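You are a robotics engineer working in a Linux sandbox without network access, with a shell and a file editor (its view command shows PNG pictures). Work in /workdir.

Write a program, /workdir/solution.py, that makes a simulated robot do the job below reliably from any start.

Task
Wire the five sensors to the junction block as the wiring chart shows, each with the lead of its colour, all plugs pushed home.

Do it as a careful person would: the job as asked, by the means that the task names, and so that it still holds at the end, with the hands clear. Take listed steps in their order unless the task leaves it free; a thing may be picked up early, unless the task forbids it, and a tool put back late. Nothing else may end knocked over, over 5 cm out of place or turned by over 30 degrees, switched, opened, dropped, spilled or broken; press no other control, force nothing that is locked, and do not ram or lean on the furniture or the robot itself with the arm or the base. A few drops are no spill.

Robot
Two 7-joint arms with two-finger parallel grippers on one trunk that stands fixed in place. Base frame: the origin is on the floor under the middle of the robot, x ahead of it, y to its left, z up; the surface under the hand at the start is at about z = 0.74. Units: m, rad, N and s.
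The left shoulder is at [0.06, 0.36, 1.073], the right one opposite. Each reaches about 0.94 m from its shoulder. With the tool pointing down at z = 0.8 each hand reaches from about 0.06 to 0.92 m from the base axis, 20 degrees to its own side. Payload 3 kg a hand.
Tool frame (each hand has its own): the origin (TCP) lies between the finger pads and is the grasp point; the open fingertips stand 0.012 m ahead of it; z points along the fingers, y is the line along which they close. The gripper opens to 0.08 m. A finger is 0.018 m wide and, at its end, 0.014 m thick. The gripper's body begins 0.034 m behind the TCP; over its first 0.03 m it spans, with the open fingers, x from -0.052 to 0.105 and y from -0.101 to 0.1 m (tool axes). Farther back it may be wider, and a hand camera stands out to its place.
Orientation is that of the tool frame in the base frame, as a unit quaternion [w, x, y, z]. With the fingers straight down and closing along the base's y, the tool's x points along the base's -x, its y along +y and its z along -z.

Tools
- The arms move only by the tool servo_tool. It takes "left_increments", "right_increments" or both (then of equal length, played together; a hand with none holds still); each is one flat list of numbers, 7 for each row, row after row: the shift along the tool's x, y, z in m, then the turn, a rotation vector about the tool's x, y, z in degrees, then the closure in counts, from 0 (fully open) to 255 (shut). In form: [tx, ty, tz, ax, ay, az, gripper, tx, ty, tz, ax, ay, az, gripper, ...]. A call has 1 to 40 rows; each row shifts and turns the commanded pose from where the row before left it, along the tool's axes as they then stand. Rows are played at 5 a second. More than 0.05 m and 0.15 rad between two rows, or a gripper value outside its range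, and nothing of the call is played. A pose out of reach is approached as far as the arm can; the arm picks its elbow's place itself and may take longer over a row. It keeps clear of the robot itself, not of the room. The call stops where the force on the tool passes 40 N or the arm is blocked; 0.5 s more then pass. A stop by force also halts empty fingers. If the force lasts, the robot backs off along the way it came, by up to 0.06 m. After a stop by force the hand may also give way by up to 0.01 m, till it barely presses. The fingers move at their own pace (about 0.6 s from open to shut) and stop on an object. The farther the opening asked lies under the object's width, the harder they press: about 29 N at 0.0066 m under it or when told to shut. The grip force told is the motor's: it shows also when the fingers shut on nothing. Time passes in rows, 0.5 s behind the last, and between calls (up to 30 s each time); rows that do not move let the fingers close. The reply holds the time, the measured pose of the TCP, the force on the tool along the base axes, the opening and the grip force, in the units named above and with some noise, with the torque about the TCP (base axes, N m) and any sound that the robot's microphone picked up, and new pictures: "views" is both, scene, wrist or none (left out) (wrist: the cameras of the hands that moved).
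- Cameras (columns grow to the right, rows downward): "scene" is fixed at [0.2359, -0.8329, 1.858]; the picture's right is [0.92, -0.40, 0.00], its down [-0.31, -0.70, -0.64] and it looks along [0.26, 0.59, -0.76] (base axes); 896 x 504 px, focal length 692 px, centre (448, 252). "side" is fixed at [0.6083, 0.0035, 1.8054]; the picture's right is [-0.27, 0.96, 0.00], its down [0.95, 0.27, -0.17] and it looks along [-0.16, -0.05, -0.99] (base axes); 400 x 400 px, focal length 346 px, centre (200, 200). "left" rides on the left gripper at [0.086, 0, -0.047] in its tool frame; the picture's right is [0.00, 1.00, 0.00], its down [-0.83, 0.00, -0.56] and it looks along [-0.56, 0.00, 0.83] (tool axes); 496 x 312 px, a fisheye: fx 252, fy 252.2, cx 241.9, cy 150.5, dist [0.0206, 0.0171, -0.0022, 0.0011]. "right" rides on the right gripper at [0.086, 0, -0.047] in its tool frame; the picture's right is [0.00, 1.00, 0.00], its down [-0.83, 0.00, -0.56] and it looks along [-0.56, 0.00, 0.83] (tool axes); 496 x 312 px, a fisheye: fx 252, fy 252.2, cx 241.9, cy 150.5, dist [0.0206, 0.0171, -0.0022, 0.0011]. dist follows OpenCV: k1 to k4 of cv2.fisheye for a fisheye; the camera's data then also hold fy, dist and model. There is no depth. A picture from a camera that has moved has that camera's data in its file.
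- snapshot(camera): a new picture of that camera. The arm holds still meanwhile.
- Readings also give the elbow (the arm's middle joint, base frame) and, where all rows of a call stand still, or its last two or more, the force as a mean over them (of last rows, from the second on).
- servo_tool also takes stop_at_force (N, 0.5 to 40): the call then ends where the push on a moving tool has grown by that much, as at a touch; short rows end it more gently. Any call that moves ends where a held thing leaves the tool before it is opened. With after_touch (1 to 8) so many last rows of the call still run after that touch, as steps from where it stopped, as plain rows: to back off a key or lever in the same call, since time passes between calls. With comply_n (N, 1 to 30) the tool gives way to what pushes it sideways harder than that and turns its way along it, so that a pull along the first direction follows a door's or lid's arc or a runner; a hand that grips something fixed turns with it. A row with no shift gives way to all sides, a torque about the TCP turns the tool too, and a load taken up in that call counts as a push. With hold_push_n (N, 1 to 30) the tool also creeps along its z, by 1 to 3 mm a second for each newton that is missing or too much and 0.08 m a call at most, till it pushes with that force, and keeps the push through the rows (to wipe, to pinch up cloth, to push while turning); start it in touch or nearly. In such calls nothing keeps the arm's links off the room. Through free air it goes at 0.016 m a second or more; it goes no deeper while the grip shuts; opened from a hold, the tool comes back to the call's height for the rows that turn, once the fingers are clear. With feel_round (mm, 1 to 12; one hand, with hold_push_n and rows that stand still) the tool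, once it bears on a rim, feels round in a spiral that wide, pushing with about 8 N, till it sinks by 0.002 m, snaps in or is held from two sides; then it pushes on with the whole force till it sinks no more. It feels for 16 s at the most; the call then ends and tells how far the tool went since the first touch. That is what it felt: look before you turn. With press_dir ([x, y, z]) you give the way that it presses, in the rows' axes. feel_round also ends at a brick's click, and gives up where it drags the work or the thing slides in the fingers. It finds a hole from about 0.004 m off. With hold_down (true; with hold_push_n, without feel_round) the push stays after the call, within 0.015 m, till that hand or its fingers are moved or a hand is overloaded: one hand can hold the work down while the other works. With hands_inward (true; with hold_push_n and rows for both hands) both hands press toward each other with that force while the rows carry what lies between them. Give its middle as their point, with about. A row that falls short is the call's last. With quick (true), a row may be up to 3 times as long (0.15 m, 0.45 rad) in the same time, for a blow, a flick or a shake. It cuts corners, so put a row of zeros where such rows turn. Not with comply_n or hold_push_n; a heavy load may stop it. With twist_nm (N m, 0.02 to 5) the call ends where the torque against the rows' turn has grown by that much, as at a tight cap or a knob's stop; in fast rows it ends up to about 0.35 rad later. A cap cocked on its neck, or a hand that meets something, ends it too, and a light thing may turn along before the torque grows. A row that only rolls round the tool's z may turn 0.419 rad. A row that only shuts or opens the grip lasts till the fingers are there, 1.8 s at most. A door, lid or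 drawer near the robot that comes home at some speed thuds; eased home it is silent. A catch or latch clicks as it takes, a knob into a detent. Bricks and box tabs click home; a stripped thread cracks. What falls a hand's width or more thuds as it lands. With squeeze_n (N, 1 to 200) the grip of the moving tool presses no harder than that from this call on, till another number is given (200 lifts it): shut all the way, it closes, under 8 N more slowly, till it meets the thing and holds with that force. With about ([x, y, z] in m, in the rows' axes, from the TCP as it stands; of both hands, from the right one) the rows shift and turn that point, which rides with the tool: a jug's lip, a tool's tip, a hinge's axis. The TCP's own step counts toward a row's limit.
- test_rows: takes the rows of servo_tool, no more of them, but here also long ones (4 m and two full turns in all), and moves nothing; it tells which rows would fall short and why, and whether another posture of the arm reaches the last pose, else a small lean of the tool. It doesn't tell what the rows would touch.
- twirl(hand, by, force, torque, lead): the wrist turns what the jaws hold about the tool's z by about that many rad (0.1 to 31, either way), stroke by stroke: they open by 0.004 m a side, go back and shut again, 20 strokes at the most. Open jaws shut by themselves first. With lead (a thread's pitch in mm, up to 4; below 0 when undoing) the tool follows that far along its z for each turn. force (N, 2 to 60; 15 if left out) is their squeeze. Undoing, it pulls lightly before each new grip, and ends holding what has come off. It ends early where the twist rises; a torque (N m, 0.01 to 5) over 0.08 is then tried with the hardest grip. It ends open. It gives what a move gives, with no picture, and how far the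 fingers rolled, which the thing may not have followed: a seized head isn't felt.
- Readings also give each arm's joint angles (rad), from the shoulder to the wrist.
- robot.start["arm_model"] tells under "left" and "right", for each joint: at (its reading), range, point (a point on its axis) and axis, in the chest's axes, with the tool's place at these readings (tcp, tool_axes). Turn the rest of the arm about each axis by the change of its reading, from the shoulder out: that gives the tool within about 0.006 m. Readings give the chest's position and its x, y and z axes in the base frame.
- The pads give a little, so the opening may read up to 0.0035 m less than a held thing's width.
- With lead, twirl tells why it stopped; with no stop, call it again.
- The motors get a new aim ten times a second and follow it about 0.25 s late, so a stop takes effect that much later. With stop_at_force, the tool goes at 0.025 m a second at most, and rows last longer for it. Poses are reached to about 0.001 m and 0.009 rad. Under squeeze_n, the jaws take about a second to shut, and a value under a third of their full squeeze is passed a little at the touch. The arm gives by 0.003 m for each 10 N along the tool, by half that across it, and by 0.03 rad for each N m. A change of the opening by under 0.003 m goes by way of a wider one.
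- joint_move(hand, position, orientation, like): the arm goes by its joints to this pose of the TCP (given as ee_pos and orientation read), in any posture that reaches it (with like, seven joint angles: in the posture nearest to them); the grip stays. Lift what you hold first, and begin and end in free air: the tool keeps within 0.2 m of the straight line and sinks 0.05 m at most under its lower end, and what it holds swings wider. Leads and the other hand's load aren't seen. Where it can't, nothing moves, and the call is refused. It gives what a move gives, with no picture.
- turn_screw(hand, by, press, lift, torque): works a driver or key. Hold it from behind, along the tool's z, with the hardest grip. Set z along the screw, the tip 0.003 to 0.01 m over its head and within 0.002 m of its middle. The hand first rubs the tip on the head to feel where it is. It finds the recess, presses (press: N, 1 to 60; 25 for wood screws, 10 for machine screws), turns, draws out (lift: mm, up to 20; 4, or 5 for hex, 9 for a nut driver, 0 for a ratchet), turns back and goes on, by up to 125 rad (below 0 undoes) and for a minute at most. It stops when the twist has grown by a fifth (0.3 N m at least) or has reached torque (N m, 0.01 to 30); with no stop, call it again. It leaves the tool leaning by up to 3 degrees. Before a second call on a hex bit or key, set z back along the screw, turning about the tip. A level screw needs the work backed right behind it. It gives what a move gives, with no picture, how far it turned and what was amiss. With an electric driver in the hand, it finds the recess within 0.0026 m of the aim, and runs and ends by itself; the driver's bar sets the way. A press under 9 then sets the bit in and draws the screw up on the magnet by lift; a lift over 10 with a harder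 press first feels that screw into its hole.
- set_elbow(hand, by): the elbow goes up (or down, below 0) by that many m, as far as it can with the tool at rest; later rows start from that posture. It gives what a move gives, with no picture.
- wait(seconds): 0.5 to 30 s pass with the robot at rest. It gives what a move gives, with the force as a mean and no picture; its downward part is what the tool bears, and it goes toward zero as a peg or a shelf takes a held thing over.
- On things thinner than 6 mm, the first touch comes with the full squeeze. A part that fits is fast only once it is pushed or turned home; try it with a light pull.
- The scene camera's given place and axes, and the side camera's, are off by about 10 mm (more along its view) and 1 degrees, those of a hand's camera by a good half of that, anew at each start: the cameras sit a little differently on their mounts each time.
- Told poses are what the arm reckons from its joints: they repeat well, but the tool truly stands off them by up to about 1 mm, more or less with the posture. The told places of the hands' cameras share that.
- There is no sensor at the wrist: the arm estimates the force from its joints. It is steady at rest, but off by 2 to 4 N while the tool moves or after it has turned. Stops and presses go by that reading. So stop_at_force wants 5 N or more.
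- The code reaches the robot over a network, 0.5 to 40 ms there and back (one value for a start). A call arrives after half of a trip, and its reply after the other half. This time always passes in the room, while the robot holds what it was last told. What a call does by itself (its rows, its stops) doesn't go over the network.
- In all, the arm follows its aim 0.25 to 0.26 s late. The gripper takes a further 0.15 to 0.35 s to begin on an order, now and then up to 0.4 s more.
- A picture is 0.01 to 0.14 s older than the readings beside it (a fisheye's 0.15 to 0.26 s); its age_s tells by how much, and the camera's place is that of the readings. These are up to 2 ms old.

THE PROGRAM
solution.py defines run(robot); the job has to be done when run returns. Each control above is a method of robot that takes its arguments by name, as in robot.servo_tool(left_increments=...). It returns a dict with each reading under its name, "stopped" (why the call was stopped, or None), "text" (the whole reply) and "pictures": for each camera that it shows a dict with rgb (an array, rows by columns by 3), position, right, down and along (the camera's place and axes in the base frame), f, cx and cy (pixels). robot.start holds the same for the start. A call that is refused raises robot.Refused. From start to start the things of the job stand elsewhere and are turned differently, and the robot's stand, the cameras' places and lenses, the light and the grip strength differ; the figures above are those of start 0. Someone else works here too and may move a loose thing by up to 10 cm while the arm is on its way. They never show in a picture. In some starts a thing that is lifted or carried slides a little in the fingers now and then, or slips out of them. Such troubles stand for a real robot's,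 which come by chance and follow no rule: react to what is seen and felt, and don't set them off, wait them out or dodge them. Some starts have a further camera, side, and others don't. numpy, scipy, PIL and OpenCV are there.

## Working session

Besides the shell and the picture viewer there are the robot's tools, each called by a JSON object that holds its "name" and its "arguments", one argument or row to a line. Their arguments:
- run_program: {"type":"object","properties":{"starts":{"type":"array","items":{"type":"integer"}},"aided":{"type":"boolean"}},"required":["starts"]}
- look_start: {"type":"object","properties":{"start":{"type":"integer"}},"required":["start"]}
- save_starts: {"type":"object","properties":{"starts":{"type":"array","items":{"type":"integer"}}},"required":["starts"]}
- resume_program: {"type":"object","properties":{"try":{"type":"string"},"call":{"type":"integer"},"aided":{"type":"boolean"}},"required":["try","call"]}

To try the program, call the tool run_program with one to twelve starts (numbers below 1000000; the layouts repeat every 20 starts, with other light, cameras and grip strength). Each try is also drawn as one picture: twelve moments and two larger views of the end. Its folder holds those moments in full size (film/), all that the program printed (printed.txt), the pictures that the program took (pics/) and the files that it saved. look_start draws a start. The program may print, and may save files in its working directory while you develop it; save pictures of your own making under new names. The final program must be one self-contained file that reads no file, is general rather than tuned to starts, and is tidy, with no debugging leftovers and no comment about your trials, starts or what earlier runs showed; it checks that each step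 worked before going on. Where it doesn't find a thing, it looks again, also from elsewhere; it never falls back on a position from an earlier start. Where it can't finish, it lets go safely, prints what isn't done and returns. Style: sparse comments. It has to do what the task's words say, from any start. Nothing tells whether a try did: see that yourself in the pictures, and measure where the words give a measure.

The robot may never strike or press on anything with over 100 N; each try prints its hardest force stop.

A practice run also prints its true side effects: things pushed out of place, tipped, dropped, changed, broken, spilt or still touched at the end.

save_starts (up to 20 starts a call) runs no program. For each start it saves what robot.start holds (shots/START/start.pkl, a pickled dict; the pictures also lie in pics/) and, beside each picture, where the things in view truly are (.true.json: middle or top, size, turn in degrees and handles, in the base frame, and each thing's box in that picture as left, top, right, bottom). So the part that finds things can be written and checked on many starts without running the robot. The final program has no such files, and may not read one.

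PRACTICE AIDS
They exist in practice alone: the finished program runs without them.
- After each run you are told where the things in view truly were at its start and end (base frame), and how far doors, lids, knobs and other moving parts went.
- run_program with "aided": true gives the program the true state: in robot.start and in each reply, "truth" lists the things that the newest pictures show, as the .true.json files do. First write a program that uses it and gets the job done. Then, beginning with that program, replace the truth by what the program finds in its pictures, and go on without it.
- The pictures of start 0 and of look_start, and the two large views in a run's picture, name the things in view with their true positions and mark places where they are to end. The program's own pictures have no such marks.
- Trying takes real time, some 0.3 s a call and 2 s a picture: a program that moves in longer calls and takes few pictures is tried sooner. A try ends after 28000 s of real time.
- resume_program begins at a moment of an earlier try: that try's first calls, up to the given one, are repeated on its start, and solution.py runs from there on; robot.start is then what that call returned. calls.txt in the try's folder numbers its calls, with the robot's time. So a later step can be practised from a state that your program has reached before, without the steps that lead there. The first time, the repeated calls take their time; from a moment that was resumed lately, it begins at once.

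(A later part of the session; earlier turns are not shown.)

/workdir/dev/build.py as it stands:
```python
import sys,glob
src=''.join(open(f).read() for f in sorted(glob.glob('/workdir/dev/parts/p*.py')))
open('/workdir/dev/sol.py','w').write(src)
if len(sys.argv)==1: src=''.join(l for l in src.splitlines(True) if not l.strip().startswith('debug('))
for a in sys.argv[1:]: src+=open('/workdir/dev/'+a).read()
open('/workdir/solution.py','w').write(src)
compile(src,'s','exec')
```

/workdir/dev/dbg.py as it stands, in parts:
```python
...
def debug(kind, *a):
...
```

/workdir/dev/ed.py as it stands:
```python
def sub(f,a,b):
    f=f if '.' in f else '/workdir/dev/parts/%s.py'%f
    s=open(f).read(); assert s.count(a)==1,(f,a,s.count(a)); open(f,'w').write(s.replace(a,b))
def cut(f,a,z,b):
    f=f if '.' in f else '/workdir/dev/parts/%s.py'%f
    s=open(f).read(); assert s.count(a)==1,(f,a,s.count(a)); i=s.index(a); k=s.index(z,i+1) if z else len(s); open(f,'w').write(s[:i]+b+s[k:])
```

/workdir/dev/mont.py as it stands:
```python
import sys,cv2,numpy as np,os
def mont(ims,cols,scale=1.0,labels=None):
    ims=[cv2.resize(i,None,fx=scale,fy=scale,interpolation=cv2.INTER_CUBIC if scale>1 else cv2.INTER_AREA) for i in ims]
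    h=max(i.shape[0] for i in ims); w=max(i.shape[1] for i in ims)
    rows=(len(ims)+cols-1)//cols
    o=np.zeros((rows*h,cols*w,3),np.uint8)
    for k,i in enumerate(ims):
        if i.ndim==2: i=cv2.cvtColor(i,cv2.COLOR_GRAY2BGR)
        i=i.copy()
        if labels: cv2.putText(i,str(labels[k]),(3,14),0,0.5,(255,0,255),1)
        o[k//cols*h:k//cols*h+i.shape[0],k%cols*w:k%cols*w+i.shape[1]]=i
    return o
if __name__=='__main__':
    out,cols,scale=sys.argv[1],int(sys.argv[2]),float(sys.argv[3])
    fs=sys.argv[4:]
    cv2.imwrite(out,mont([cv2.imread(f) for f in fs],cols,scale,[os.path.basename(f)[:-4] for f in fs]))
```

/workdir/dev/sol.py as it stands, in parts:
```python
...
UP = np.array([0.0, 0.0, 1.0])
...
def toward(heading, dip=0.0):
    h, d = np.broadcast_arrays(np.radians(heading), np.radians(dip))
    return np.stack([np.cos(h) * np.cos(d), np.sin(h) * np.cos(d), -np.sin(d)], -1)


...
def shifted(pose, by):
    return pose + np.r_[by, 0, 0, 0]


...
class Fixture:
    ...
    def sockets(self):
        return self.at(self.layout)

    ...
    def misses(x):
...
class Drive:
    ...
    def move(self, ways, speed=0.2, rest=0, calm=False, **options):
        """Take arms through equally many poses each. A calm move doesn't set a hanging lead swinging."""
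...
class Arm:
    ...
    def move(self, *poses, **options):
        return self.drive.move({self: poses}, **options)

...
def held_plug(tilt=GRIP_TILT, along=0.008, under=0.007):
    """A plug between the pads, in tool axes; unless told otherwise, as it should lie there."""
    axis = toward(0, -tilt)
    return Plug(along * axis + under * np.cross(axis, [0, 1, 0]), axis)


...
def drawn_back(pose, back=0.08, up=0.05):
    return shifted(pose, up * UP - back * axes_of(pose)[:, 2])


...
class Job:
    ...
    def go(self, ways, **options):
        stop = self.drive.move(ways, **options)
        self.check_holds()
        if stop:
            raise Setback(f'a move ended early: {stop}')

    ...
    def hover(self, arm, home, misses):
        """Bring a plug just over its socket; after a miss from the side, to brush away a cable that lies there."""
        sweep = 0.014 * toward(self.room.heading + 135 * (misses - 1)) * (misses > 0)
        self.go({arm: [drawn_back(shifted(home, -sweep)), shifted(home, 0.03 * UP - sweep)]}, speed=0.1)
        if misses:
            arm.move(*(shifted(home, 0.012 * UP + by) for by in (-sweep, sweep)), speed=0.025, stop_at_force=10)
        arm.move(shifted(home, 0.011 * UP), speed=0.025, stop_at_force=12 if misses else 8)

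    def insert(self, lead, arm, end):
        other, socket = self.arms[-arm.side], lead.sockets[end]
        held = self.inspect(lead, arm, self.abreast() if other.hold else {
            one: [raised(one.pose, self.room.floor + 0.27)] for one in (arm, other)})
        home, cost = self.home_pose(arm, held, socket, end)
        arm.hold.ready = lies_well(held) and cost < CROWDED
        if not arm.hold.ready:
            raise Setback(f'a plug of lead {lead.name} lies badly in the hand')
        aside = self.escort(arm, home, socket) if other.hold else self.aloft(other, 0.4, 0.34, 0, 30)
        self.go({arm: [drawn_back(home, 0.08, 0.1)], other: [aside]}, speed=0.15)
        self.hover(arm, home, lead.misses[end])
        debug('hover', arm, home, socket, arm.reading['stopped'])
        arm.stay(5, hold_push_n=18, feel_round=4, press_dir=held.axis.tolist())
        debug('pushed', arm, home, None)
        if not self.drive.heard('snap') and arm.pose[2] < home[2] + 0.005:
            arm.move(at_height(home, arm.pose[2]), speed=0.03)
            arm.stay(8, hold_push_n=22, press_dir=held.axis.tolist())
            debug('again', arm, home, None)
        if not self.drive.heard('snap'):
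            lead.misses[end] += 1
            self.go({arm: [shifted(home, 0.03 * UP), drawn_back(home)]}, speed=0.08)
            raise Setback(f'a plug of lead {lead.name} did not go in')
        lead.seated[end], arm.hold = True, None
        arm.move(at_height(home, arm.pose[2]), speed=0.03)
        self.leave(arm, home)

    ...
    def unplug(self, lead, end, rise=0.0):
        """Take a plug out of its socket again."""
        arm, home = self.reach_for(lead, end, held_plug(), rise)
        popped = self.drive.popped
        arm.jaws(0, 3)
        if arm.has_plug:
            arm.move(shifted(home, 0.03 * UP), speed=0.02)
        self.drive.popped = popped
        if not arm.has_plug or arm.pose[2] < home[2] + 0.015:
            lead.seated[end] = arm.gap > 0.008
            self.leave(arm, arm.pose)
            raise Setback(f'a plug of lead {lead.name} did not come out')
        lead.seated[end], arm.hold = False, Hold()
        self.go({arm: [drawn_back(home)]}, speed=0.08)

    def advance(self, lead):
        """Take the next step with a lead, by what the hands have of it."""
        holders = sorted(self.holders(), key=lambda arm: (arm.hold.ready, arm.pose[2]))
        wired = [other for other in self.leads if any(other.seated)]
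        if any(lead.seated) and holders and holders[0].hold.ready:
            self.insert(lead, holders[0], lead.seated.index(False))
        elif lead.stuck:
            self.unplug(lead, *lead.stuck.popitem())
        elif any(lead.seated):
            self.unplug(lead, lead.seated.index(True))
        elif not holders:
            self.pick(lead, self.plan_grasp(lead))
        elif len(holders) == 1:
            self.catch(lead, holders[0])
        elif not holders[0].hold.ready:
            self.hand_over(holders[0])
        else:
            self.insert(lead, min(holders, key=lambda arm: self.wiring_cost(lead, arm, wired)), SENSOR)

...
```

View /workdir/runs/047_start254/film.png

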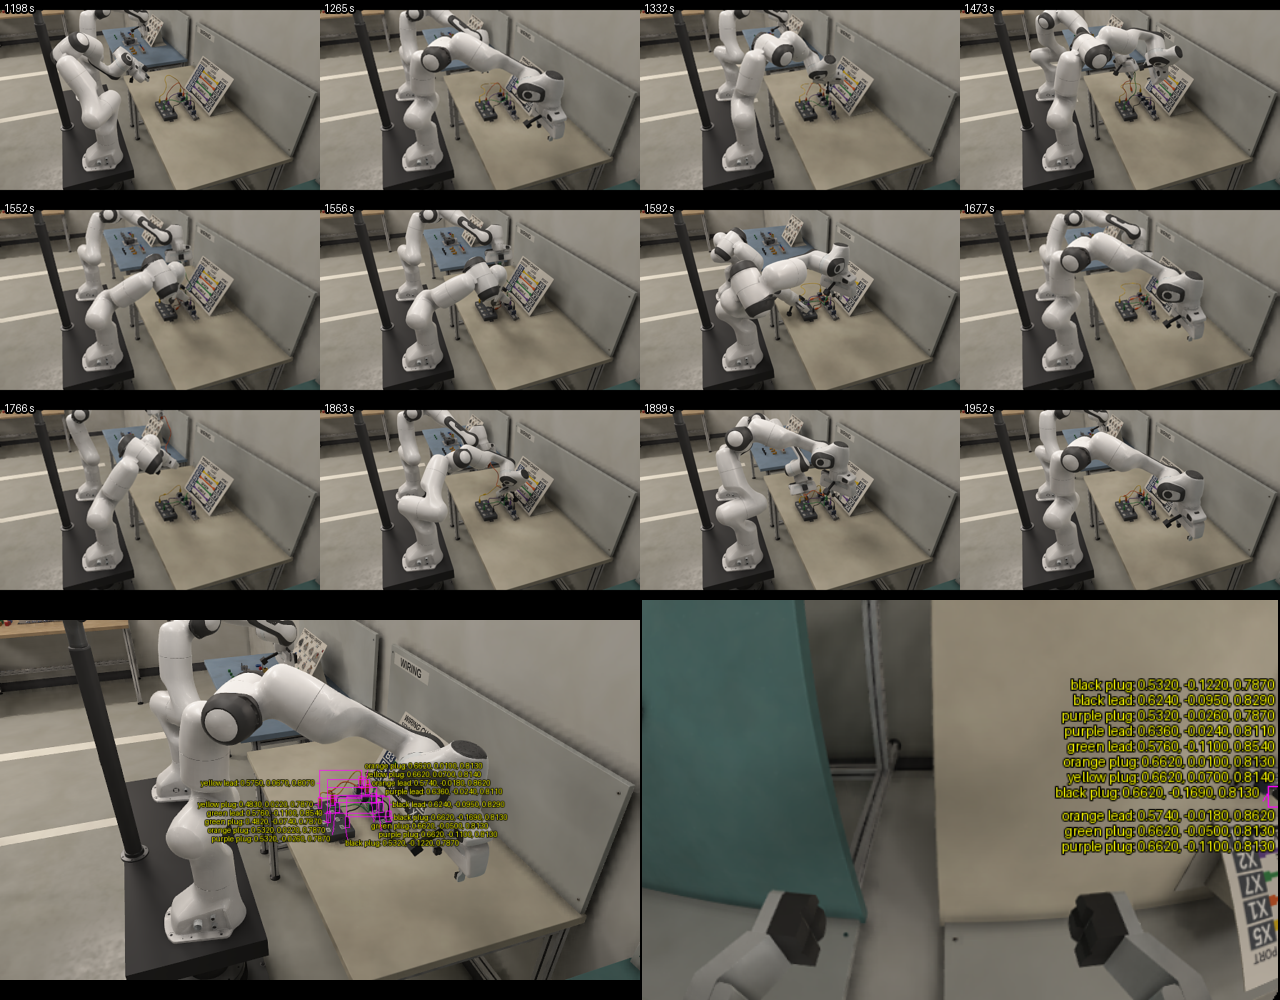

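```bash
cd /workdir/dev && sed -n 296,382p parts/p7.py; cat parts/p6.py; cat ed.py mkres.py
```

```text
        x, y, _ = start[:3] - self.block.at([0, 0])
        inward = [max(-x, 0), np.sign(y + 0.05 * arm.side) * np.clip(abs(y), 0.24 * (x < -0.04), 0.42) - y, 0]
        choices = grid((0, 0.5, 1), (0, 0.4), (0, 0.3, 0.6, 1), (0, 0.08))
        ways = []
        for undrawn, turned, carried, lower in choices:
            inside = raised(start + np.r_[np.multiply(inward, 1 - undrawn), turned * (perch - start)[3:]], floor + 0.26)
            top = raised(at_height(inside + carried * (perch - inside), inside[2]), floor + 0.54 - lower)
            ways.append([raised(start, floor + 0.13), inside, top, perch])
        ease = self.room.ease(arm, np.concatenate([way_through(way, 3) for way in ways])).reshape(len(ways), -1)
        cost = 10 * shortfall(ease, 0.15).sum(1) + choices @ [2, 1, 1, 3]
        debug('hoist', choices[np.argmin(cost)], '%.1f' % cost.min())
        self.go({arm: ways[np.argmin(cost)]}, speed=0.1, calm=True)
        arm.straighten(TWISTED)
        arm.hold.ready &= arm.twist() < TWISTED

    def sight(self, lead, holder, berth):
        """The hanging plug and its swing, from pairs of pictures half a swing apart."""
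        arm, (_, near) = self.arms[-holder.side], self.perch(holder)
        arm.jaws(OPEN)
        for distance, pitch, turns in 2 * ((0.28, -20, (40, 95)), (0.3, -27, (95, 50)), (0.26, -34, (55, 100))):
            views, pitch = [], max(pitch - 60 * holder.hold.slack, -40)
            for turn in turns:
                self.travel(arm, viewpoint(near, distance + berth, [180 - turn * arm.side, pitch, 0]), rest=1)
                views.append(arm.look())
                time.sleep(0.5)
                views.append(arm.look())
            self.check_holds()
            plug, swing = find_dangling([paint(view, self.inks) for view in views], lead.colour, near)
            debug('dangling', lead, plug, near, swing)
            if plug.score > max(0.42 - 4 * swing, 0.25):
                return plug, swing
        self.put_down(lead)
        raise Setback(f'no plug of lead {lead.name} hangs from the hand')

    def catch(self, lead, holder):
        """Take the hanging plug with the free hand; a swinging lead is stilled by its cable first."""
        arm = self.arms[-holder.side]
        if arm.twist() > TWISTED:
            self.park(arm)
        for attempt in range(6):
            self.hoist(holder)
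            plug, swing = self.sight(lead, holder, 0.03 * (attempt // 2))
            still = swing < 0.004 + 0.001 * attempt
            pose, cost = catching_pose(self.room, arm, plug if still else Plug(plug.at(-0.04), -UP))
            debug('catch', arm.hand[0], pose[3:].round(), '%.1f' % cost)
            if still and cost > 3 + attempt:
                holder.hold.turns += 1
                continue
            self.go({arm: [shifted(pose, distance * toward(pose[3])) for distance in (0.08, 0.03)]}, speed=0.12)
            self.go({arm: [pose]}, speed=0.02, rest=4)
            debug('catching', lead, arm)
            arm.jaws(0, 4)
            if still and arm.has_plug:
                arm.hold = Hold()
                holder.hold.slack += max(plug.centre[2] - self.perch(holder)[1][2], 0)
                return
            self.release(arm)
        holder.hold.turns += 1
        raise Setback(f'the hand keeps missing the hanging plug of lead {lead.name}')

    def release(self, arm):
        pose, arm.hold = arm.pose, None
        arm.jaws(0.02, 6)
        arm.jaws(OPEN, 1)
        self.go({arm: [shifted(pose, 0.07 * toward(pose[3]))]}, speed=0.04)

    def abreast(self):
        """Ways for both hands to one height, with the lead slack between them."""
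        span = np.clip(0.3 - max(arm.hold.slack for arm in self.holders()), 0.15, 0.22)
        return {arm: [self.aloft(arm, span / 2, 0.4, -35)] for arm in self.holders()}

    def hand_over(self, arm):
        """Take this arm's end down to where it would hang from the other hand, and let go of it."""
        holder, ways = self.arms[-arm.side], self.abreast()
        perch, near = self.perch(holder)
        pose = self.aloft(arm, 0, 0, GRIP_TILT - 90)
        pose[:3] = near + (0.02 + min(1.4 * arm.hold.slack, 0.14)) * UP + 0.015 * toward(pose[3])
        self.go({holder: ways[holder] + [perch], arm: ways[arm] + [pose]}, speed=0.12, rest=2)
        debug('releasing', arm, holder)
        self.release(arm)

    def put_down(self, lead):
        """Lay whatever the hands hold on the bench beside the block."""
        if len(self.holders()) == 2:
            self.hand_over(min(self.holders(), key=lambda arm: arm.pose[2]))
        for arm in self.holders():
            self.park(self.arms[-arm.side])
# ---------------------------------------------------------------- plans

PORT, SENSOR = 0, 1
GRIP_TILT, CATCH_PITCH = 44.0, -48.0
DETOUR, CROWDED, HOPELESS = 4.0, 25.0, 40.0


def shortfall(value, wanted):
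    return np.maximum(1 - value / wanted, 0)


def held_plug(tilt=GRIP_TILT, along=0.008, under=0.007):
    """A plug between the pads, in tool axes; unless told otherwise, as it should lie there."""
    axis = toward(0, -tilt)
    return Plug(along * axis + under * np.cross(axis, [0, 1, 0]), axis)


def lies_well(held):
    under = held.centre @ np.cross(held.axis, [0, 1, 0])
    return held.score > 0.3 and held.axis @ held_plug().axis > 0.95 and under < 0.015


def drawn_back(pose, back=0.08, up=0.05):
    return shifted(pose, up * UP - back * axes_of(pose)[:, 2])


def lowest(angles, boxes):
    return (axes_of(angles)[..., 2, :] @ corners(boxes).T).min(-1)


class Lead:
    def __init__(self, colour, name, port, sensor):
        self.colour, self.name = colour, name
        self.sockets = (port, sensor)
        self.seated, self.misses, self.stuck = [False, False], [0, 0], {}
        self.plugs, self.cable = [], np.zeros((0, 3))
        self.tries, self.tried = 0, []

    def taken(self):
        return list(itertools.compress(self.sockets, self.seated))

    def headroom(self, points):
        """About how far points are from anywhere that the cable may arch to once it is wired."""
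        return (sum(length(points - socket - 0.06 * UP) for socket in self.sockets) + 0.045 - CABLE_LENGTH) / 2

    def seen_in(self, views, room):
        """Its loose plugs, and the points of its cable, as far as these views show them."""
        plugs = [] if all(self.seated) else find_plugs(views, self.colour, room)
        plugs = [plug for plug in plugs if plug.score > 0.44
                 and all(length(plug.centre - socket - SEAT * UP) > 0.012 for socket in self.taken())]
        plugs = [plug for plug in plugs if plug.score > 0.7 * plugs[0].score][:self.seated.count(False)]
        return plugs, find_cable(views, self.colour, room)


class Hold:
    """A hand has a plug, or the cable `slack` from it. It is `ready` if the plug can go into a socket so."""

    def __init__(self, ready=True, slack=0.0):
        self.ready, self.slack = ready, slack
        self.turns = 0


class Grasp:
    """A way to take a plug or a piece of cable off the bench."""

    def __init__(self, arm, pose, gap, cost, piece, hold):
        self.arm, self.pose, self.gap, self.cost = arm, arm.unwound(pose), gap, cost
        self.piece, self.hold = piece, hold


class Clutter:
    """What lies and stands round the thing to be picked up."""

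    def __init__(self, room, plugs, cables):
        self.room, self.cables = room, cables
        self.raised = cables[cables[:, 2] > room.floor + 0.015]
        self.plugs = np.reshape([plug.at([-0.016, -0.008, 0.002, 0.012]) for plug in plugs], (-1, 3))

    def poses(self, places, headings, pitches):
        poses = np.c_[places, headings, pitches, 0 * pitches]
        poses[:, 2] = np.maximum(poses[:, 2], self.room.floor + 0.0008 - lowest(poses, finger_boxes(0)))
        return poses

    def cost(self, poses, gap, own):
        """The cost of going down to these poses and closing on nothing but the points `own`."""
        fingers = finger_boxes(gap)
        jaws = fingers + [box((-0.009, 0.009), (-gap / 2, gap / 2), (-0.008, 0.012))]
        cables = self.cables[cKDTree(own).query(self.cables)[0] > 0.0001]
        return (15 * shortfall(self.room.clearance(poses, HAND), 0.006) ** 2
                + 15 * shortfall(self.room.clearance(poses, fingers, bench=False) + 0.001, 0.002) ** 2
                + 6 * shortfall(distance_to(poses, HAND + jaws, self.plugs) - RADIUS, 0.003)
                + 2 * shortfall(distance_to(poses, HAND, self.raised), 0.005)
                + 4 * shortfall(np.maximum(distance_to(poses, jaws, cables), 0) - CABLE_RADIUS, 0.003) ** 2)


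def plug_grasps(clutter, plug, own, arms):
    """For each arm, its best grasps of a plug; the camera is always on the side of the tip."""
    dip = -0.8 * np.degrees(np.arcsin(plug.axis[2]))
    pitches = np.clip([GRIP_TILT - dip, 20, 0, -20, -35], -45, GRIP_TILT)
    alongs = (-0.007, -0.011, -0.003, 0.001, 0.006)
    pitch, skew, along = grid(pitches, (0, -15, 15, -30, 30), alongs).T
    poses = clutter.poses(plug.at(along) + 0.0065 * UP, bearing(plug.axis) + skew, pitch)
    ready = (np.abs(pitch + dip - GRIP_TILT) < 4) & (np.abs(skew) < 20) & (along < 0)
    merit = np.where(ready, 300 * np.abs(along + 0.007), DETOUR + 100 * np.abs(along + 0.003) + np.abs(pitch) / 30)
    grasps = []
    for gap, penalty in ((0.03, np.abs(skew) / 10), (0.021, 0.7 + np.abs(skew))):
        hindrance = (clutter.cost(poses, gap, own) + penalty) * (1 + ready)
        for arm in arms:
            ease = clutter.room.ease(arm, arm.unwound(poses[::len(alongs)])).repeat(len(alongs))
            cost = hindrance + 12 * shortfall(ease, 0.2) ** 2 + merit
            grasps += [Grasp(arm, poses[i], gap, cost[i], plug, Hold(ready[i])) for i in np.argsort(cost)[:20]]
    return grasps


def scatter(cable, piece):
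    """How far the points round a piece of cable stray from a single strand."""
    near = cable[length((cable - piece.centre)[:, :2]) < 0.022] - piece.centre
    along, aside = np.vander(near @ piece.axis, 3), near @ unit(np.cross(UP, piece.axis))
    return np.std(aside - along @ np.linalg.lstsq(along, aside, rcond=None)[0])


def cable_grasps(clutter, lead, arms):
    """Grasps of the cable near a loose plug or, with none in sight, far from the end that is known."""
    if not len(lead.cable):
        return []
    ends = [plug.at(TAIL) for plug in lead.plugs] + [socket + 0.05 * UP for socket in lead.taken()]
    points, end, reach = trace(lead.cable, ends)
    penalty = np.where(end < len(lead.plugs), reach, 1) if lead.plugs else reach.max(initial=0) - reach
    slack = penalty + 0.06 * (not lead.plugs)
    grasps = []
    for i in np.flatnonzero((penalty < 0.16) & (reach > (0.012 if lead.plugs else 0.09))):
        near = lead.cable[length(lead.cable - points[i]) < 0.011]
        piece = Plug(near.mean(0), np.linalg.svd(near - near.mean(0))[2][0])
        about = length(points - points[i]) < 0.025
        piece.axis *= -1 if (points[about] - points[i]) @ piece.axis @ (slack[about] - slack[i]) > 0 else 1
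        own = lead.cable[cKDTree(piece.at(np.linspace(-0.016, 0.016, 9))).query(lead.cable)[0] < 0.008]
        skew, pitch = grid((0, -20, 20), (0, 25, -25)).T
        poses = clutter.poses(piece.at(0 * skew) + 0.005 * UP, bearing(piece.axis) + skew, pitch)
        hindrance = (clutter.cost(poses, 0.018, own) + 60 * penalty[i] + 8 * piece.axis[2] ** 2
                     + 10 * min(scatter(lead.cable, piece) / 0.003, 1) ** 2 + np.abs(pitch) / 30 + np.abs(skew) / 10)
        grasps += [Grasp(arm, pose, 0.018, DETOUR + 1 + cost, piece, Hold(False, slack[i] - TAIL))
                   for arm in arms for pose, cost in zip(poses, hindrance)]
    for arm in arms if grasps else ():
        its = [grasp for grasp in grasps if grasp.arm is arm]
        for grasp, ease in zip(its, clutter.room.ease(arm, np.array([grasp.pose for grasp in its]))):
            grasp.cost += 12 * shortfall(ease, 0.2) ** 2
    return grasps


def catching_pose(room, arm, plug):
    """The pose in which to take a hanging plug, and its cost.

    The back of the hand must stay clear of the cable, so a slanting plug is taken from the side.
    """
    held, turns = held_plug(), np.arange(-10, 116, 5.0)
    headings = 180 - turns * arm.side
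    slant = np.degrees(np.arcsin(toward(headings) @ plug.axis))
    pitches = CATCH_PITCH + np.minimum(slant + 6, 0)
    rolls = np.degrees(np.arctan2(toward(headings + 90) @ plug.axis, -plug.axis[2]))
    poses = arm.unwound(pose_with(held.centre, plug.centre + 0.002 * toward(headings), np.c_[headings, pitches, rolls]))
    cost = (np.maximum(slant / 5 + 0.4, 0) ** 2 + ((pitches - CATCH_PITCH) / 10) ** 2 + ((turns - 70) / 60) ** 2
            + 4 * shortfall(room.ease(arm, poses), 0.25) ** 2)
    return poses[np.argmin(cost)], cost.min()


class Insertion:
    """The headings with which an arm can stand a held plug in a socket, and what each costs."""
    TURNS = np.arange(-110, 111, 5.0)

    def __init__(self, room, arm, held, socket, end):
        pitch = np.degrees(np.arctan2(held.axis[2], held.axis[0])) - 90
        angles = grid(self.TURNS + room.heading + 180, [pitch], [0])
        self.poses = arm.unwound(pose_with(held.centre, socket + SEAT * UP, angles))
        # At a sensor the hand leans to its own side, away from the other hand and from the cables.
        self.base = (10 * shortfall(room.ease(arm, self.poses), 0.3) ** 2
                     + 20 * shortfall(room.clearance(self.poses, HAND), 0.012) ** 2
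                     + 20 * shortfall(room.card_clearance(self.poses, HAND), 0.025) ** 2
                     + 30 * shortfall(room.clearance(self.poses, finger_boxes(0.014)), 0.001)
                     + ((self.TURNS + (10, 65)[end] * arm.side) / (50, 30)[end]) ** 2)

    def crowding(self, socket):
        """The cost that a plug in another socket adds to each heading."""
        boxes = HAND + finger_boxes(LOOSE)
        plug = distance_to(self.poses, boxes, socket + np.outer([0.015, 0.03, 0.035], UP)) - RADIUS
        cable = [distance_to(self.poses, boxes, socket[None] + height * UP) for height in (0.05, 0.065, 0.08)]
        return 20 * shortfall(plug, 0.005) ** 2 + np.array([1.5, 0.7, 0.3]) @ shortfall(np.array(cable), 0.015)


# ---------------------------------------------------------------- the job

def sub(f,a,b):
    f=f if '.' in f else '/workdir/dev/parts/%s.py'%f
    s=open(f).read(); assert s.count(a)==1,(f,a,s.count(a)); open(f,'w').write(s.replace(a,b))
def cut(f,a,z,b):
    f=f if '.' in f else '/workdir/dev/parts/%s.py'%f
    s=open(f).read(); assert s.count(a)==1,(f,a,s.count(a)); i=s.index(a); k=s.index(z,i+1) if z else len(s); open(f,'w').write(s[:i]+b+s[k:])
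"""mkres.py RUN SEATED(5 digits 0..3) 'code' : build a solution that goes on in RUN with its calibration."""
from lg import *
import os
log=load(sys.argv[1]); c=[x for x in log if x['kind']=='cal'][0]
s=f'''

def run(robot):
    j = Job(robot)
    mounts = { {k:v.tolist() for k,v in c['mounts'].items()} }
    for a in j.arms.values():
        a.mount[:] = mounts[a.hand]; a.closure = 255 if a.read('grip_force') > 10 else round(255 * (1 - min(a.gap / OPEN, 1)))
        a.hold = Hold(a.has_plug, 0 if a.has_plug else 0.05) if a.closure == 255 else None
    j.block.place, j.rail.place, j.chart.place, j.inks = map(np.array, {[c[k].tolist() for k in ('block','rail','chart','inks')]})
    j.block.floor = j.rail.floor = {float(c['floor'])}
    j.room = Room(j.block, j.rail, j.chart)
    j.leads = [Lead(i, 'B%d to X%d' % (i + 1, p + 1), j.block.sockets()[p], j.rail.sockets()[i]) for i, p in enumerate((4, 0, 6, 1, 3))]
    for l, k in zip(j.leads, '{sys.argv[2]}'): l.seated = [bool(int(k) & 1), bool(int(k) & 2)]
    debug('calibrated', 0); debug('survey', j, 0, 0, 0)
    globals()['_LEAD'] = j.leads[0]
    j.survey = lambda *a: None
    Y, O, G, P, B = j.leads; L, R = j.arms[1], j.arms[-1]
'''+''.join('    '+l+'\n' for l in sys.argv[3].split('\n'))
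open('res.py','w').write(s); os.system('python3 build.py res.py hook.py dbg.py')
```

```bash
cd /workdir/dev && cat > e.py <<'EOF'
from ed import *
sub('p7', """        self.hover(arm, home, lead.misses[end])
        debug('hover', arm, home, socket, arm.reading['stopped'])
""", """        self.push_in(lead, end, held, arm, home)

    def push_in(self, lead, end, held, arm, home):
        self.hover(arm, home, lead.misses[end])
        debug('hover', arm, home, lead.sockets[end], arm.reading['stopped'])
""")
sub('p7', '''        """Take a plug out of its socket again."""
''', '''        """Take a plug out of its socket again; returns the arm that has it and the pose that would seat it."""
''')
sub('p7', """        self.go({arm: [drawn_back(home)]}, speed=0.08)

    def advance""", """        self.go({arm: [drawn_back(home)]}, speed=0.08)
        return arm, shifted(home, -rise * UP)

    def reseat(self, lead, end, rise):
        self.push_in(lead, end, held_plug(), *self.unplug(lead, end, rise))

    def advance""")
sub('p7', "self.unplug(lead, *lead.stuck.popitem())", "self.reseat(lead, *lead.stuck.popitem())")
EOF
python3 e.py && python3 mkres.py 042_start254 33333 'globals()["_LEAD"] = G
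j.check_plugs(); j.work()' && tail -5 res.py
```

```text
    globals()['_LEAD'] = j.leads[0]
    j.survey = lambda *a: None
    Y, O, G, P, B = j.leads; L, R = j.arms[1], j.arms[-1]
    globals()["_LEAD"] = G
    j.check_plugs(); j.work()
```

{"name": "resume_program", "arguments": {
  "try": "040_start254",
  "call": 509,
  "aided": true
}}

```text
start 254: the program ran to its end; ended at 2038 s after 346 calls; force stops 0; side effects: none; picture: runs/048_start254/film.png
truly, at the start (base frame, m): yellow lead middle [0.583, -0.387, 0.743]; yellow plug middle [0.544, -0.28, 0.747], turned -175.0 degrees; yellow plug middle [0.592, -0.273, 0.747], turned 10.0 degrees; orange lead middle [0.414, 0.249, 0.743]; orange plug middle [0.373, 0.142, 0.747], turned 167.0 degrees; orange plug middle [0.421, 0.135, 0.747], turned -6.0 degrees; green lead middle [0.696, 0.289, 0.743]; green plug middle [0.676, 0.176, 0.747], turned -13.0 degrees; green plug middle [0.722, 0.179, 0.747], turned 157.0 degrees; purple lead middle [0.467, -0.398, 0.743]; purple plug middle [0.428, -0.291, 0.747], turned -175.0 degrees; purple plug middle [0.475, -0.284, 0.747], turned 10.0 degrees; black lead middle [0.667, 0.239, 0.745]; black plug middle [0.581, 0.166, 0.747], turned -39.0 degrees; black plug middle [0.618, 0.134, 0.747], turned -33.0 degrees
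truly, at the end (base frame, m): yellow lead middle [0.584, 0.057, 0.804]; yellow plug middle [0.663, 0.07, 0.814], turned -162.0 degrees; yellow plug middle [0.482, 0.022, 0.787], turned -18.0 degrees; orange lead middle [0.557, 0.009, 0.817]; orange plug middle [0.662, 0.01, 0.813], turned -154.0 degrees; orange plug middle [0.532, 0.023, 0.787], turned 15.0 degrees; green lead middle [0.58, -0.101, 0.845]; green plug middle [0.661, -0.05, 0.813], turned -46.0 degrees; green plug middle [0.483, -0.074, 0.787], turned -130.0 degrees; purple lead middle [0.636, -0.025, 0.819]; purple plug middle [0.662, -0.111, 0.814], turned 64.0 degrees; purple plug middle [0.533, -0.026, 0.787], turned -15.0 degrees; black lead middle [0.624, -0.095, 0.825]; black plug middle [0.532, -0.122, 0.787], turned 121.0 degrees; black plug middle [0.662, -0.169, 0.813], turned -34.0 degrees
345 t=2032 seated 10 tries [0, 0, 6, 0, 0]
```

```bash
cd /workdir; cat runs/048_start254/out.txt | cut -c1-220 | sed -n 12,90p
```

```text
49 t=1320 audit y0+ 0.97 -0.8 | y1+ 1.08 -0.2 | o0+ 0.98 -0.2 | o1+ 0.92 -0.2 | g0+ 0.90 0.0 | g1+ 1.12 4.2 | p0+ 1.02 -0.8 | p1+ 0.92 -0.3 | b0+ 0.76 -0.1 | b1+ 0.76 0.3
49 t=1320 insertion right [245. -30.] 0.7
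49 t=1320 insertion left [115. -30.] 0.7
54 t=1339 again [-0.4 -0.8 -0.4] [ 0.4 -0.5  0.2] 0.0131
56 t=1342 again [ 0.8  1.4 -1.7] [-1.9  1.7 21.4] 0.0122
73 t=1379 audit y0+ 0.99 -0.5 | y1+ 1.11 0.3 | o0+ 0.97 -0.2 | o1+ 1.05 0.0 | g0+ 0.89 -0.0 | g1+ 1.16 6.0 | p0+ 1.04 -0.2 | p1+ 0.95 -0.1 | b0+ 0.79 -0.1 | b1+ 0.74 0.7
73 t=1379 insertion right [245. -30.] 0.7
73 t=1379 insertion left [115. -30.] 0.7
78 t=1397 again [-0.6 -0.8  0.4] [1.1 0.8 0.6] 0.0131
80 t=1401 again [ 0.8  0.9 -0.8] [-3.1  0.9 21.3] 0.0122
97 t=1437 audit y0+ 0.99 -0.2 | y1+ 1.12 0.5 | o0+ 1.01 0.0 | o1+ 1.07 0.0 | g0+ 0.91 0.2 | g1+ 1.10 4.8 | p0+ 1.02 0.0 | p1+ 0.88 -0.3 | b0+ 0.75 -0.1 | b1+ 0.74 0.7
97 t=1437 order ['B3'] 8.6
98 t=1444 insertion right [190. -46.] 8.3
98 t=1444 insertion left [190. -46.] 6.8
107 t=1466 hover [-1.2  0.3  1. ] [2] None
109 t=1484 pushed [-7.  -0.2  2.1] [-4.4 -2.   7.5] None
111 t=1487 again [-0.5 -0.3  2.4] [-7.3  0.1 22.5] None
Setback: a plug of lead B3 to X7 did not go in
112 t=1489 SETBACK green [-26. -24.  48.] [103.  -7. 170.] hands (([  44., -629.,  310.]), (80.0)) (([ 95.,  -9., 177.]), (12.9))
   [114 t=1496] heard: pop
120 t=1499 held 0.32 along -7.0 under 10.0 tilt 40.2 [-1.4 -0.9  1.2] 12.9
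120 t=1499 insertion left [190. -50.] 11.1
124 t=1511 hover [ 1.9  0.4 -0.4] [2] None
126 t=1522 pushed [-1.3  0.7  3.2] [-1.4  0.8 -0.4] None
128 t=1524 again [-0.6 -0.1  2.8] [-7.4  6.3 21.8] None
Setback: a plug of lead B3 to X7 did not go in
129 t=1527 SETBACK green [-24. -24.  48.] [ 95. -11. 167.] hands (([  33., -366.,  340.]), (80.0)) (([ 87., -12., 173.]), (12.9))
137 t=1535 held 0.36 along -7.5 under 8.5 tilt 45.5 [-0.  -0.8 -0.2] 12.9
137 t=1535 insertion left [185. -44.] 6.5
141 t=1546 hover [ 0.7 -0.1 -0.4] [2] None
143 t=1556 pushed [1.2 1.4 2.1] [-2.4 -2.   0.8] None
145 t=1559 again [0.8 0.6 1.3] [-3.5  4.6 21.1] None
Setback: a plug of lead B3 to X7 did not go in
146 t=1561 SETBACK green [-25. -24.  48.] [ 99.  -6. 172.] hands (([  33., -366.,  340.]), (80.0)) (([ 91.,  -6., 179.]), (12.9))
147 t=1561 insertion right [245. -46.] 3.1
   [154 t=1580] heard: pop
156 t=1588 releasing [-0. -2.  1.] [ 0. -1. -3.]
165 t=1599 dangling 0.65 off [ 13. -34.  32.] sw 1 tilt 53@191
165 t=1599 catch l [100. -48.  53.] 0.1
167 t=1609 catching [-9.  8. -6.]
176 t=1620 held 0.51 along -18.7 under 6.8 tilt 44.0 [ 0.   0.5 -0. ] 12.2
176 t=1620 insertion right [245. -46.] 5.3
180 t=1632 hover [-0.9 -0.6 -0.5] [1] None
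182 t=1649 pushed [-0.6  6.   1.2] [ 2.2 -1.8  7.8] None
184 t=1653 again [ 0.4  2.2 -0. ] [ 3.1  3.8 22.7] None
Setback: a plug of lead B3 to X7 did not go in
185 t=1655 SETBACK green [131. -52. 172.] [ 67. 152. 255.] hands (([127., -59., 188.]), (12.4)) (([ 65., 156., 268.]), (12.6))
193 t=1664 held 0.51 along -16.6 under 7.3 tilt 43.6 [ 0.5  0.5 -0.3] 12.4
193 t=1664 insertion right [290. -46.] 6.2
197 t=1676 hover [-0.2 -0.1  0.4] [1] None
199 t=1693 pushed [-1.4  3.   1.5] [ 5.4 -2.6  6.7] None
201 t=1697 again [-0.4  2.3 -0.2] [ 2.3  3.4 22.7] None
Setback: a plug of lead B3 to X7 did not go in
202 t=1699 SETBACK green [172. -55. 172.] [ 67. 151. 254.] hands (([174., -62., 186.]), (12.6)) (([ 65., 155., 268.]), (12.6))
210 t=1708 held 0.53 along -13.7 under 8.6 tilt 39.1 [-0.  -0.5 -0.3] 12.4
210 t=1708 insertion right [185. -51.] 8.7
214 t=1719 hover [-0.7 -0.1  0.4] [1] None
   [216 t=1723] heard: snap
216 t=1723 pushed [-0.2  0.  -0.6] [1.3 1.1 1.2] None
227 t=1745 held 0.44 along -10.1 under 11.0 tilt 41.8 [ 0.1 -0.4  0.1] 12.6
227 t=1745 insertion left [195. -48.] 0.2
230 t=1754 hover [ 0.1  0.2 -0.5] [1] None
   [232 t=1758] heard: snap
232 t=1758 pushed [-0.8  0.2 -3.8] [ 2.8 -0.2  3.3] None
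252 t=1808 audit y0+ 1.01 -0.2 | y1+ 1.12 0.8 | o0+ -0.24 11.4 | o1+ 0.96 4.8 | g0+ 0.85 0.5 | g1+ 0.79 0.3 | p0+ 1.00 0.2 | p1+ 1.04 0.5 | b0+ 0.73 0.9 | b1+ 0.79 0.9
252 t=1808 insertion right [245. -30.] 0.7
252 t=1808 insertion left [115. -30.] 0.7
257 t=1827 again [-0.2  0.2  0. ] [0.5 0.1 0.9] 0.0133
259 t=1830 again [ 0.1 -0.5 -3.9] [-6.1  4.6 21.7] 0.0122
277 t=1871 audit y0+ 1.01 -0.5 | y1+ 1.14 0.5 | o1+ 0.93 1.5 | g0+ 0.85 0.2 | g1+ 0.90 -1.0 | p0+ 1.06 0.2 | p1+ 1.06 0.8 | b0+ 0.71 0.9 | b1+ 0.75 1.5
277 t=1871 order ['B2'] 10.9
278 t=1879 insertion right [165. -46.] 8.4
278 t=1879 insertion left [170. -46.] 8.3
   [283 t=1892] heard: pop
284 t=1895 hoist [0.  0.4 0.  0. ] 9.3
292 t=1915 dangling 0.63 off [-44.   2.   8.] sw 1 tilt 32@48
292 t=1915 catch r [295. -54.  30.] 0.9
294 t=1925 catching [-12.   2.  -6.]
303 t=1935 held 0.52 along -10.5 under 10.4 tilt 47.4 [-0.4 -0.2 -0.2] 12.6
```

```bash
cd /workdir/dev; cat show.py pv.py; ls ../runs/048_start254/pics | head -60
```

```text
from lg import *
run=sys.argv[1]; log=load(run); want=[int(a) for a in sys.argv[2:]]
S={e['n']:e for e in log if e['kind']=='call' and e['name']=='snapshot'}
if not want: print([(n,e['kw']['camera'][:2]) for n,e in S.items()]); sys.exit()
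ims=[];lab=[]
for w in want:
    n=max(k for k in S if k<=w); e=S[n]; c=e['kw']['camera']; im=np.asarray(e['out']['pictures'][c]['rgb'])[:,:,::-1].astype(np.uint8)
    if c=='scene':
        p=e['out']['pictures'][c]; cal=[x for x in log if x['kind']=='cal'][0]; d=np.r_[cal['block'][:2],0.82]-p['position']
        u,v=[int(p['f']*(d@p[k])/(d@p['along'])+p[o]) for k,o in (('right','cx'),('down','cy'))]
        im=cv2.resize(cv2.getRectSubPix(np.ascontiguousarray(im),(372,234),(u,v)),(496,312),interpolation=cv2.INTER_CUBIC)
    if c=='side': im=cv2.resize(im,(312,312))
    ims.append(np.ascontiguousarray(im)); lab.append('%d %s t=%.0f'%(n,c,e['last'].get('time',0)))
cv2.imwrite('../v/a.png',mont(ims,min(3,len(ims)) if len(ims)!=4 else 2,1.0 if len(ims)>2 else 1.5,lab))
import sys,glob,json,cv2,numpy as np
from mont import mont
d='/workdir/runs/'+sys.argv[1]
calls=[l.split() for l in open(d+'/calls.txt') if l.split()[-1]=='snapshot']
P=sorted(p for p in glob.glob(d+'/pics/*.png') if not p.split('/')[-1].startswith('000'))
if len(sys.argv)==2:
    print(len(P),len(calls)); print(' '.join('%s:%.0f%s'%(c[0],float(c[1]),p.split('_')[-1][0]) for c,p in zip(calls,P)))
else:
    S=[(c,p) for c,p in zip(calls,P) if c[0] in sys.argv[2:]]
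    cv2.imwrite('../v/a.png',mont([cv2.imread(p) for c,p in S],3,1.0,['%s %s'%(c[0],c[1]) for c,p in S]))
569_right.json
569_right.png
571_right.json
571_right.png
573_right.json
573_right.png
577_left.json
577_left.png
579_left.json
579_left.png
581_left.json
581_left.png
606_right.json
606_right.png
608_right.json
608_right.png
610_right.json
610_right.png
613_left.json
613_left.png
615_left.json
615_left.png
617_left.json
617_left.png
631_right.json
631_right.png
633_right.json
633_right.png
635_right.json
635_right.png
638_left.json
638_left.png
640_left.json
640_left.png
642_left.json
642_left.png
656_right.json
656_right.png
658_right.json
658_right.png
660_right.json
660_right.png
663_left.json
663_left.png
665_left.json
665_left.png
667_left.json
667_left.png
678_scene.json
678_scene.png
683_scene.json
683_scene.png
686_left.json
686_left.png
687_right.json
687_right.png
689_left.json
689_left.png
690_right.json
690_right.png
```

```bash
cd /workdir/runs/048_start254/pics; python3 - <<'EOF'
import cv2,numpy as np
ims=[cv2.imread(f) for f in ('656_right.png','660_right.png','663_left.png','667_left.png')]
ims=[cv2.resize(im[90:220,150:350],None,fx=3.2,fy=3.2,interpolation=cv2.INTER_CUBIC) for im in ims]
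cv2.imwrite('/workdir/v/a.png',np.vstack([np.hstack(ims[:2]),np.hstack(ims[2:])]))
EOF
```

```text
(no output)
```

View /workdir/v/a.png

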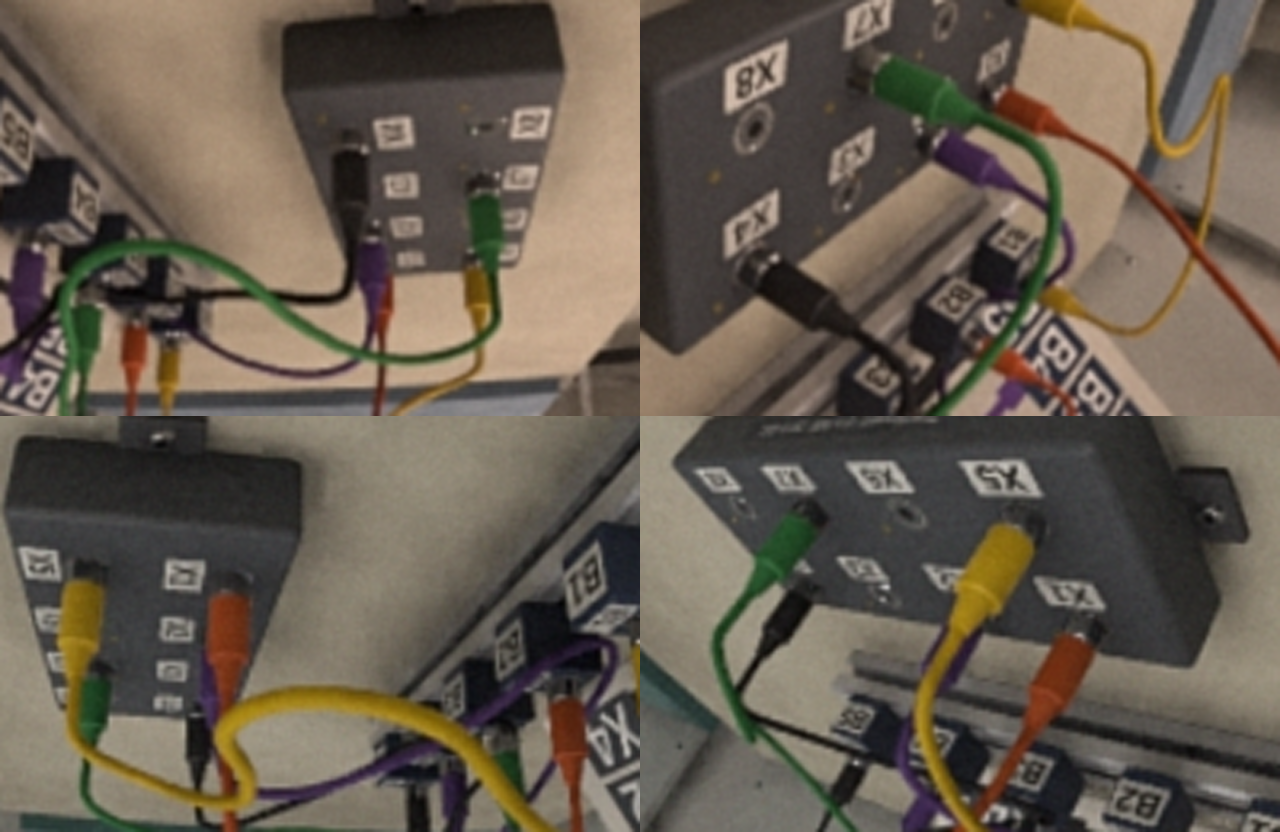

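```bash
cd /workdir/dev; grep -n "SEAT\b\|^TIP\|RADIUS =" parts/p1.py parts/p2.py parts/p3.py | head; grep -n "def sensor_rail" -A14 parts/p2.py; grep -n "def junction_block" -A12 parts/p2.py; sed -n 660,680p ../runs/048_start254/calls.txt; cat parts/p5.py | head -50
```

```text
parts/p3.py:4:TAIL, SHOULDER, COLLAR, SEAT, TIP = -0.025, -0.015, 0.0072, 0.016, 0.025
parts/p3.py:5:RADIUS, COLLAR_RADIUS, PIN_RADIUS, CABLE_RADIUS = 0.007, 0.0063, 0.0025, 0.002
parts/p3.py:22:                 + [(SEAT, 0.0047, 0, -0.0045, 0, 1), (TIP, 0.001, 0, -0.002, 0, 1)] * 2)
parts/p3.py:190:    return (np.hypot(aside, (height - SEAT + along) / slope) < radius).any(0).astype(np.float32)
parts/p3.py:217:        sight = socket + SEAT * UP - view.position
parts/p3.py:228:    edges = [paint_edge(view, colour, socket + (SEAT - COLLAR + rise) * UP, step) ** 2 + 1e-6 for view in views]
97:def sensor_rail():
98-    sensors = [(0.0, y) for y in (0.12, 0.06, 0.0, -0.06, -0.12)]
99-    return Fixture(sensors, 0.058, -0.015, (0.0102, 0.0057), [((-0.005, y), (0.0165, 0.014)) for _, y in sensors])
100-
101-
102-def calibrate(views, fixtures, mounts):
103-    """Fit the fixtures' places and the hands' mounts to the labels. Returns the error in pixels."""
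104-    hands = sorted(mounts)
105-    doubt = np.tile(np.repeat([0.005, 0.012, 0.0007], 3), 2)
106-
107-    def misses(x):
108-        for hand, mount in zip(hands, x[:18].reshape(2, 9)):
109-            mounts[hand][:] = mount
110-        for fixture, place in zip(fixtures, x[19:25].reshape(2, 3)):
111-            fixture.place, fixture.floor = place.copy(), x[18]
92:def junction_block():
93-    ports = [(x, y) for x in (0.025, -0.025) for y in (0.072, 0.024, -0.024, -0.072)]
94-    return Fixture(ports, 0.032, -0.0165, (0.0112, 0.0067), [((-0.0035, 0), (0.0465, 0.102))])
95-
96-
97-def sensor_rail():
98-    sensors = [(0.0, y) for y in (0.12, 0.06, 0.0, -0.06, -0.12)]
99-    return Fixture(sensors, 0.058, -0.015, (0.0102, 0.0057), [((-0.005, y), (0.0165, 0.014)) for _, y in sensors])
100-
101-
102-def calibrate(views, fixtures, mounts):
103-    """Fit the fixtures' places and the hands' mounts to the labels. Returns the error in pixels."""
104-    hands = sorted(mounts)
660 1573.3 s servo_tool
661 1575.9 s servo_tool
662 1577.4 s servo_tool
663 1580.0 s servo_tool
664 1582.1 s servo_tool
665 1587.6 s servo_tool
666 1589.7 s servo_tool
667 1591.2 s servo_tool
668 1593.9 s servo_tool
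669 1596.1 s servo_tool
670 1596.1 s snapshot
671 1596.6 s snapshot
672 1599.2 s servo_tool
673 1599.2 s snapshot
674 1599.7 s snapshot
675 1605.8 s servo_tool
676 1609.2 s servo_tool
677 1609.2 s snapshot
678 1611.3 s servo_tool
679 1616.8 s servo_tool
680 1617.8 s servo_tool
# ---------------------------------------------------------------- room

class Solid:
    def __init__(self, origin, axes, boxes):
        self.origin, self.axes, self.boxes = origin, axes, boxes

    def distance(self, points):
        return box_distance((points - self.origin) @ self.axes, self.boxes)

    def edges(self, step):
        """Points along the edges of the boxes' tops."""
        lines = []
        for low, high in self.boxes:
            ring = [[low[0], low[1], high[2]], [high[0], low[1], high[2]], high, [low[0], high[1], high[2]]]
            lines += [line(ring[i - 1], ring[i], step) for i in range(4)]
        return np.concatenate(lines) @ self.axes.T + self.origin


def line(start, end, step):
    return np.linspace(start, end, int(length(np.subtract(end, start)[:3]) / step) + 2)


def distance_to(poses, boxes, points):
    """For each pose, how near these boxes of the tool come to the points."""
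    poses = np.atleast_2d(poses)
    span = length(corners(boxes)).max() + 0.06
    points = points[cKDTree(poses[:, :3]).query(points)[0] < span] if len(points) else points
    if not len(points):
        return np.full(len(poses), 0.06)
    parts = np.array_split(poses, len(poses) * len(points) // 100000 + 1)
    return np.concatenate([box_distance((points - p[:, None, :3]) @ axes_of(p), boxes).min(1, initial=0.06)
                           for p in parts])


def placed(boxes, poses):
    """The corners of the tool's boxes at each pose."""
    return corners(boxes) @ axes_of(poses).transpose(0, 2, 1) + poses[:, None, :3]


class Room:
    """What stands on the bench, for keeping the arms clear of it."""

    def __init__(self, block, rail, chart):
        def stand(fixture, boxes):
            return Solid(fixture.at([0, 0]), spin(UP, np.radians(fixture.place[2])), boxes)
        self.floor, self.heading = block.floor, block.place[2]
        sensors = [box((-0.022, 0.012), (y - 0.014, y + 0.014), (-0.1, 0)) for _, y in rail.layout]
        self.fixtures = [
            stand(block, [box((-0.050, 0.044), (-0.103, 0.103), (-0.1, 0)),
                          box((-0.019, 0.013), (-0.120, 0.120), (-0.1, -0.025))]),
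```

```bash
cd /workdir/dev; awk '$2>1430 && $2<1470' ../runs/048_start254/calls.txt; grep -n "def hover" -A9 parts/p7.py
```

```text
601 1432.8 s servo_tool
602 1432.8 s snapshot
603 1434.7 s servo_tool
604 1434.7 s snapshot
605 1437.0 s servo_tool
606 1437.0 s snapshot
607 1443.5 s servo_tool
608 1449.1 s servo_tool
609 1451.0 s servo_tool
610 1453.6 s servo_tool
611 1455.1 s servo_tool
612 1457.6 s servo_tool
613 1459.8 s servo_tool
614 1461.9 s servo_tool
615 1464.8 s servo_tool
616 1466.3 s servo_tool
617 1466.3 s snapshot
451:    def hover(self, arm, home, misses):
452-        """Bring a plug just over its socket; after a miss from the side, to brush away a cable that lies there."""
453-        sweep = 0.014 * toward(self.room.heading + 135 * (misses - 1)) * (misses > 0)
454-        self.go({arm: [drawn_back(shifted(home, -sweep)), shifted(home, 0.03 * UP - sweep)]}, speed=0.1)
455-        if misses:
456-            arm.move(*(shifted(home, 0.012 * UP + by) for by in (-sweep, sweep)), speed=0.025, stop_at_force=10)
457-        arm.move(shifted(home, 0.011 * UP), speed=0.025, stop_at_force=12 if misses else 8)
458-
459-    def insert(self, lead, arm, end):
460-        other, socket = self.arms[-arm.side], lead.sockets[end]
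```

```bash
cd /workdir/dev && cat > e.py <<'EOF'
from ed import *
cut('p7', "    def hover(self, arm, home, misses):", "    def insert(self", '''    def hover(self, arm, home, end, misses):
        """Bring a plug just over its socket; after a miss from the side, to brush away a cable that lies there."""
        sweep = toward(self.room.heading + 45 + 135 * misses) * (misses > 0)
        start, beyond = (shifted(home, reach * sweep) for reach in (-0.014, (0.018, 0.03)[end]))
        self.go({arm: [drawn_back(start), shifted(start, 0.03 * UP)]}, speed=0.1)
        if misses:
            arm.move(shifted(start, 0.012 * UP), shifted(beyond, 0.012 * UP), speed=0.025, stop_at_force=10)
        arm.move(shifted(home, 0.011 * UP), speed=0.025, stop_at_force=12 if misses else 8)

''')
sub('p7', "self.hover(arm, home, lead.misses[end])", "self.hover(arm, home, end, lead.misses[end])")
EOF
python3 e.py && python3 mkres.py 042_start254 33133 'globals()["_LEAD"] = G
G.stuck[1] = 0.0045; G.misses[1] = 1; G.tries = 8
j.wire(G); j.audit(); debug("end", j)'
```

```text
(no output)
```

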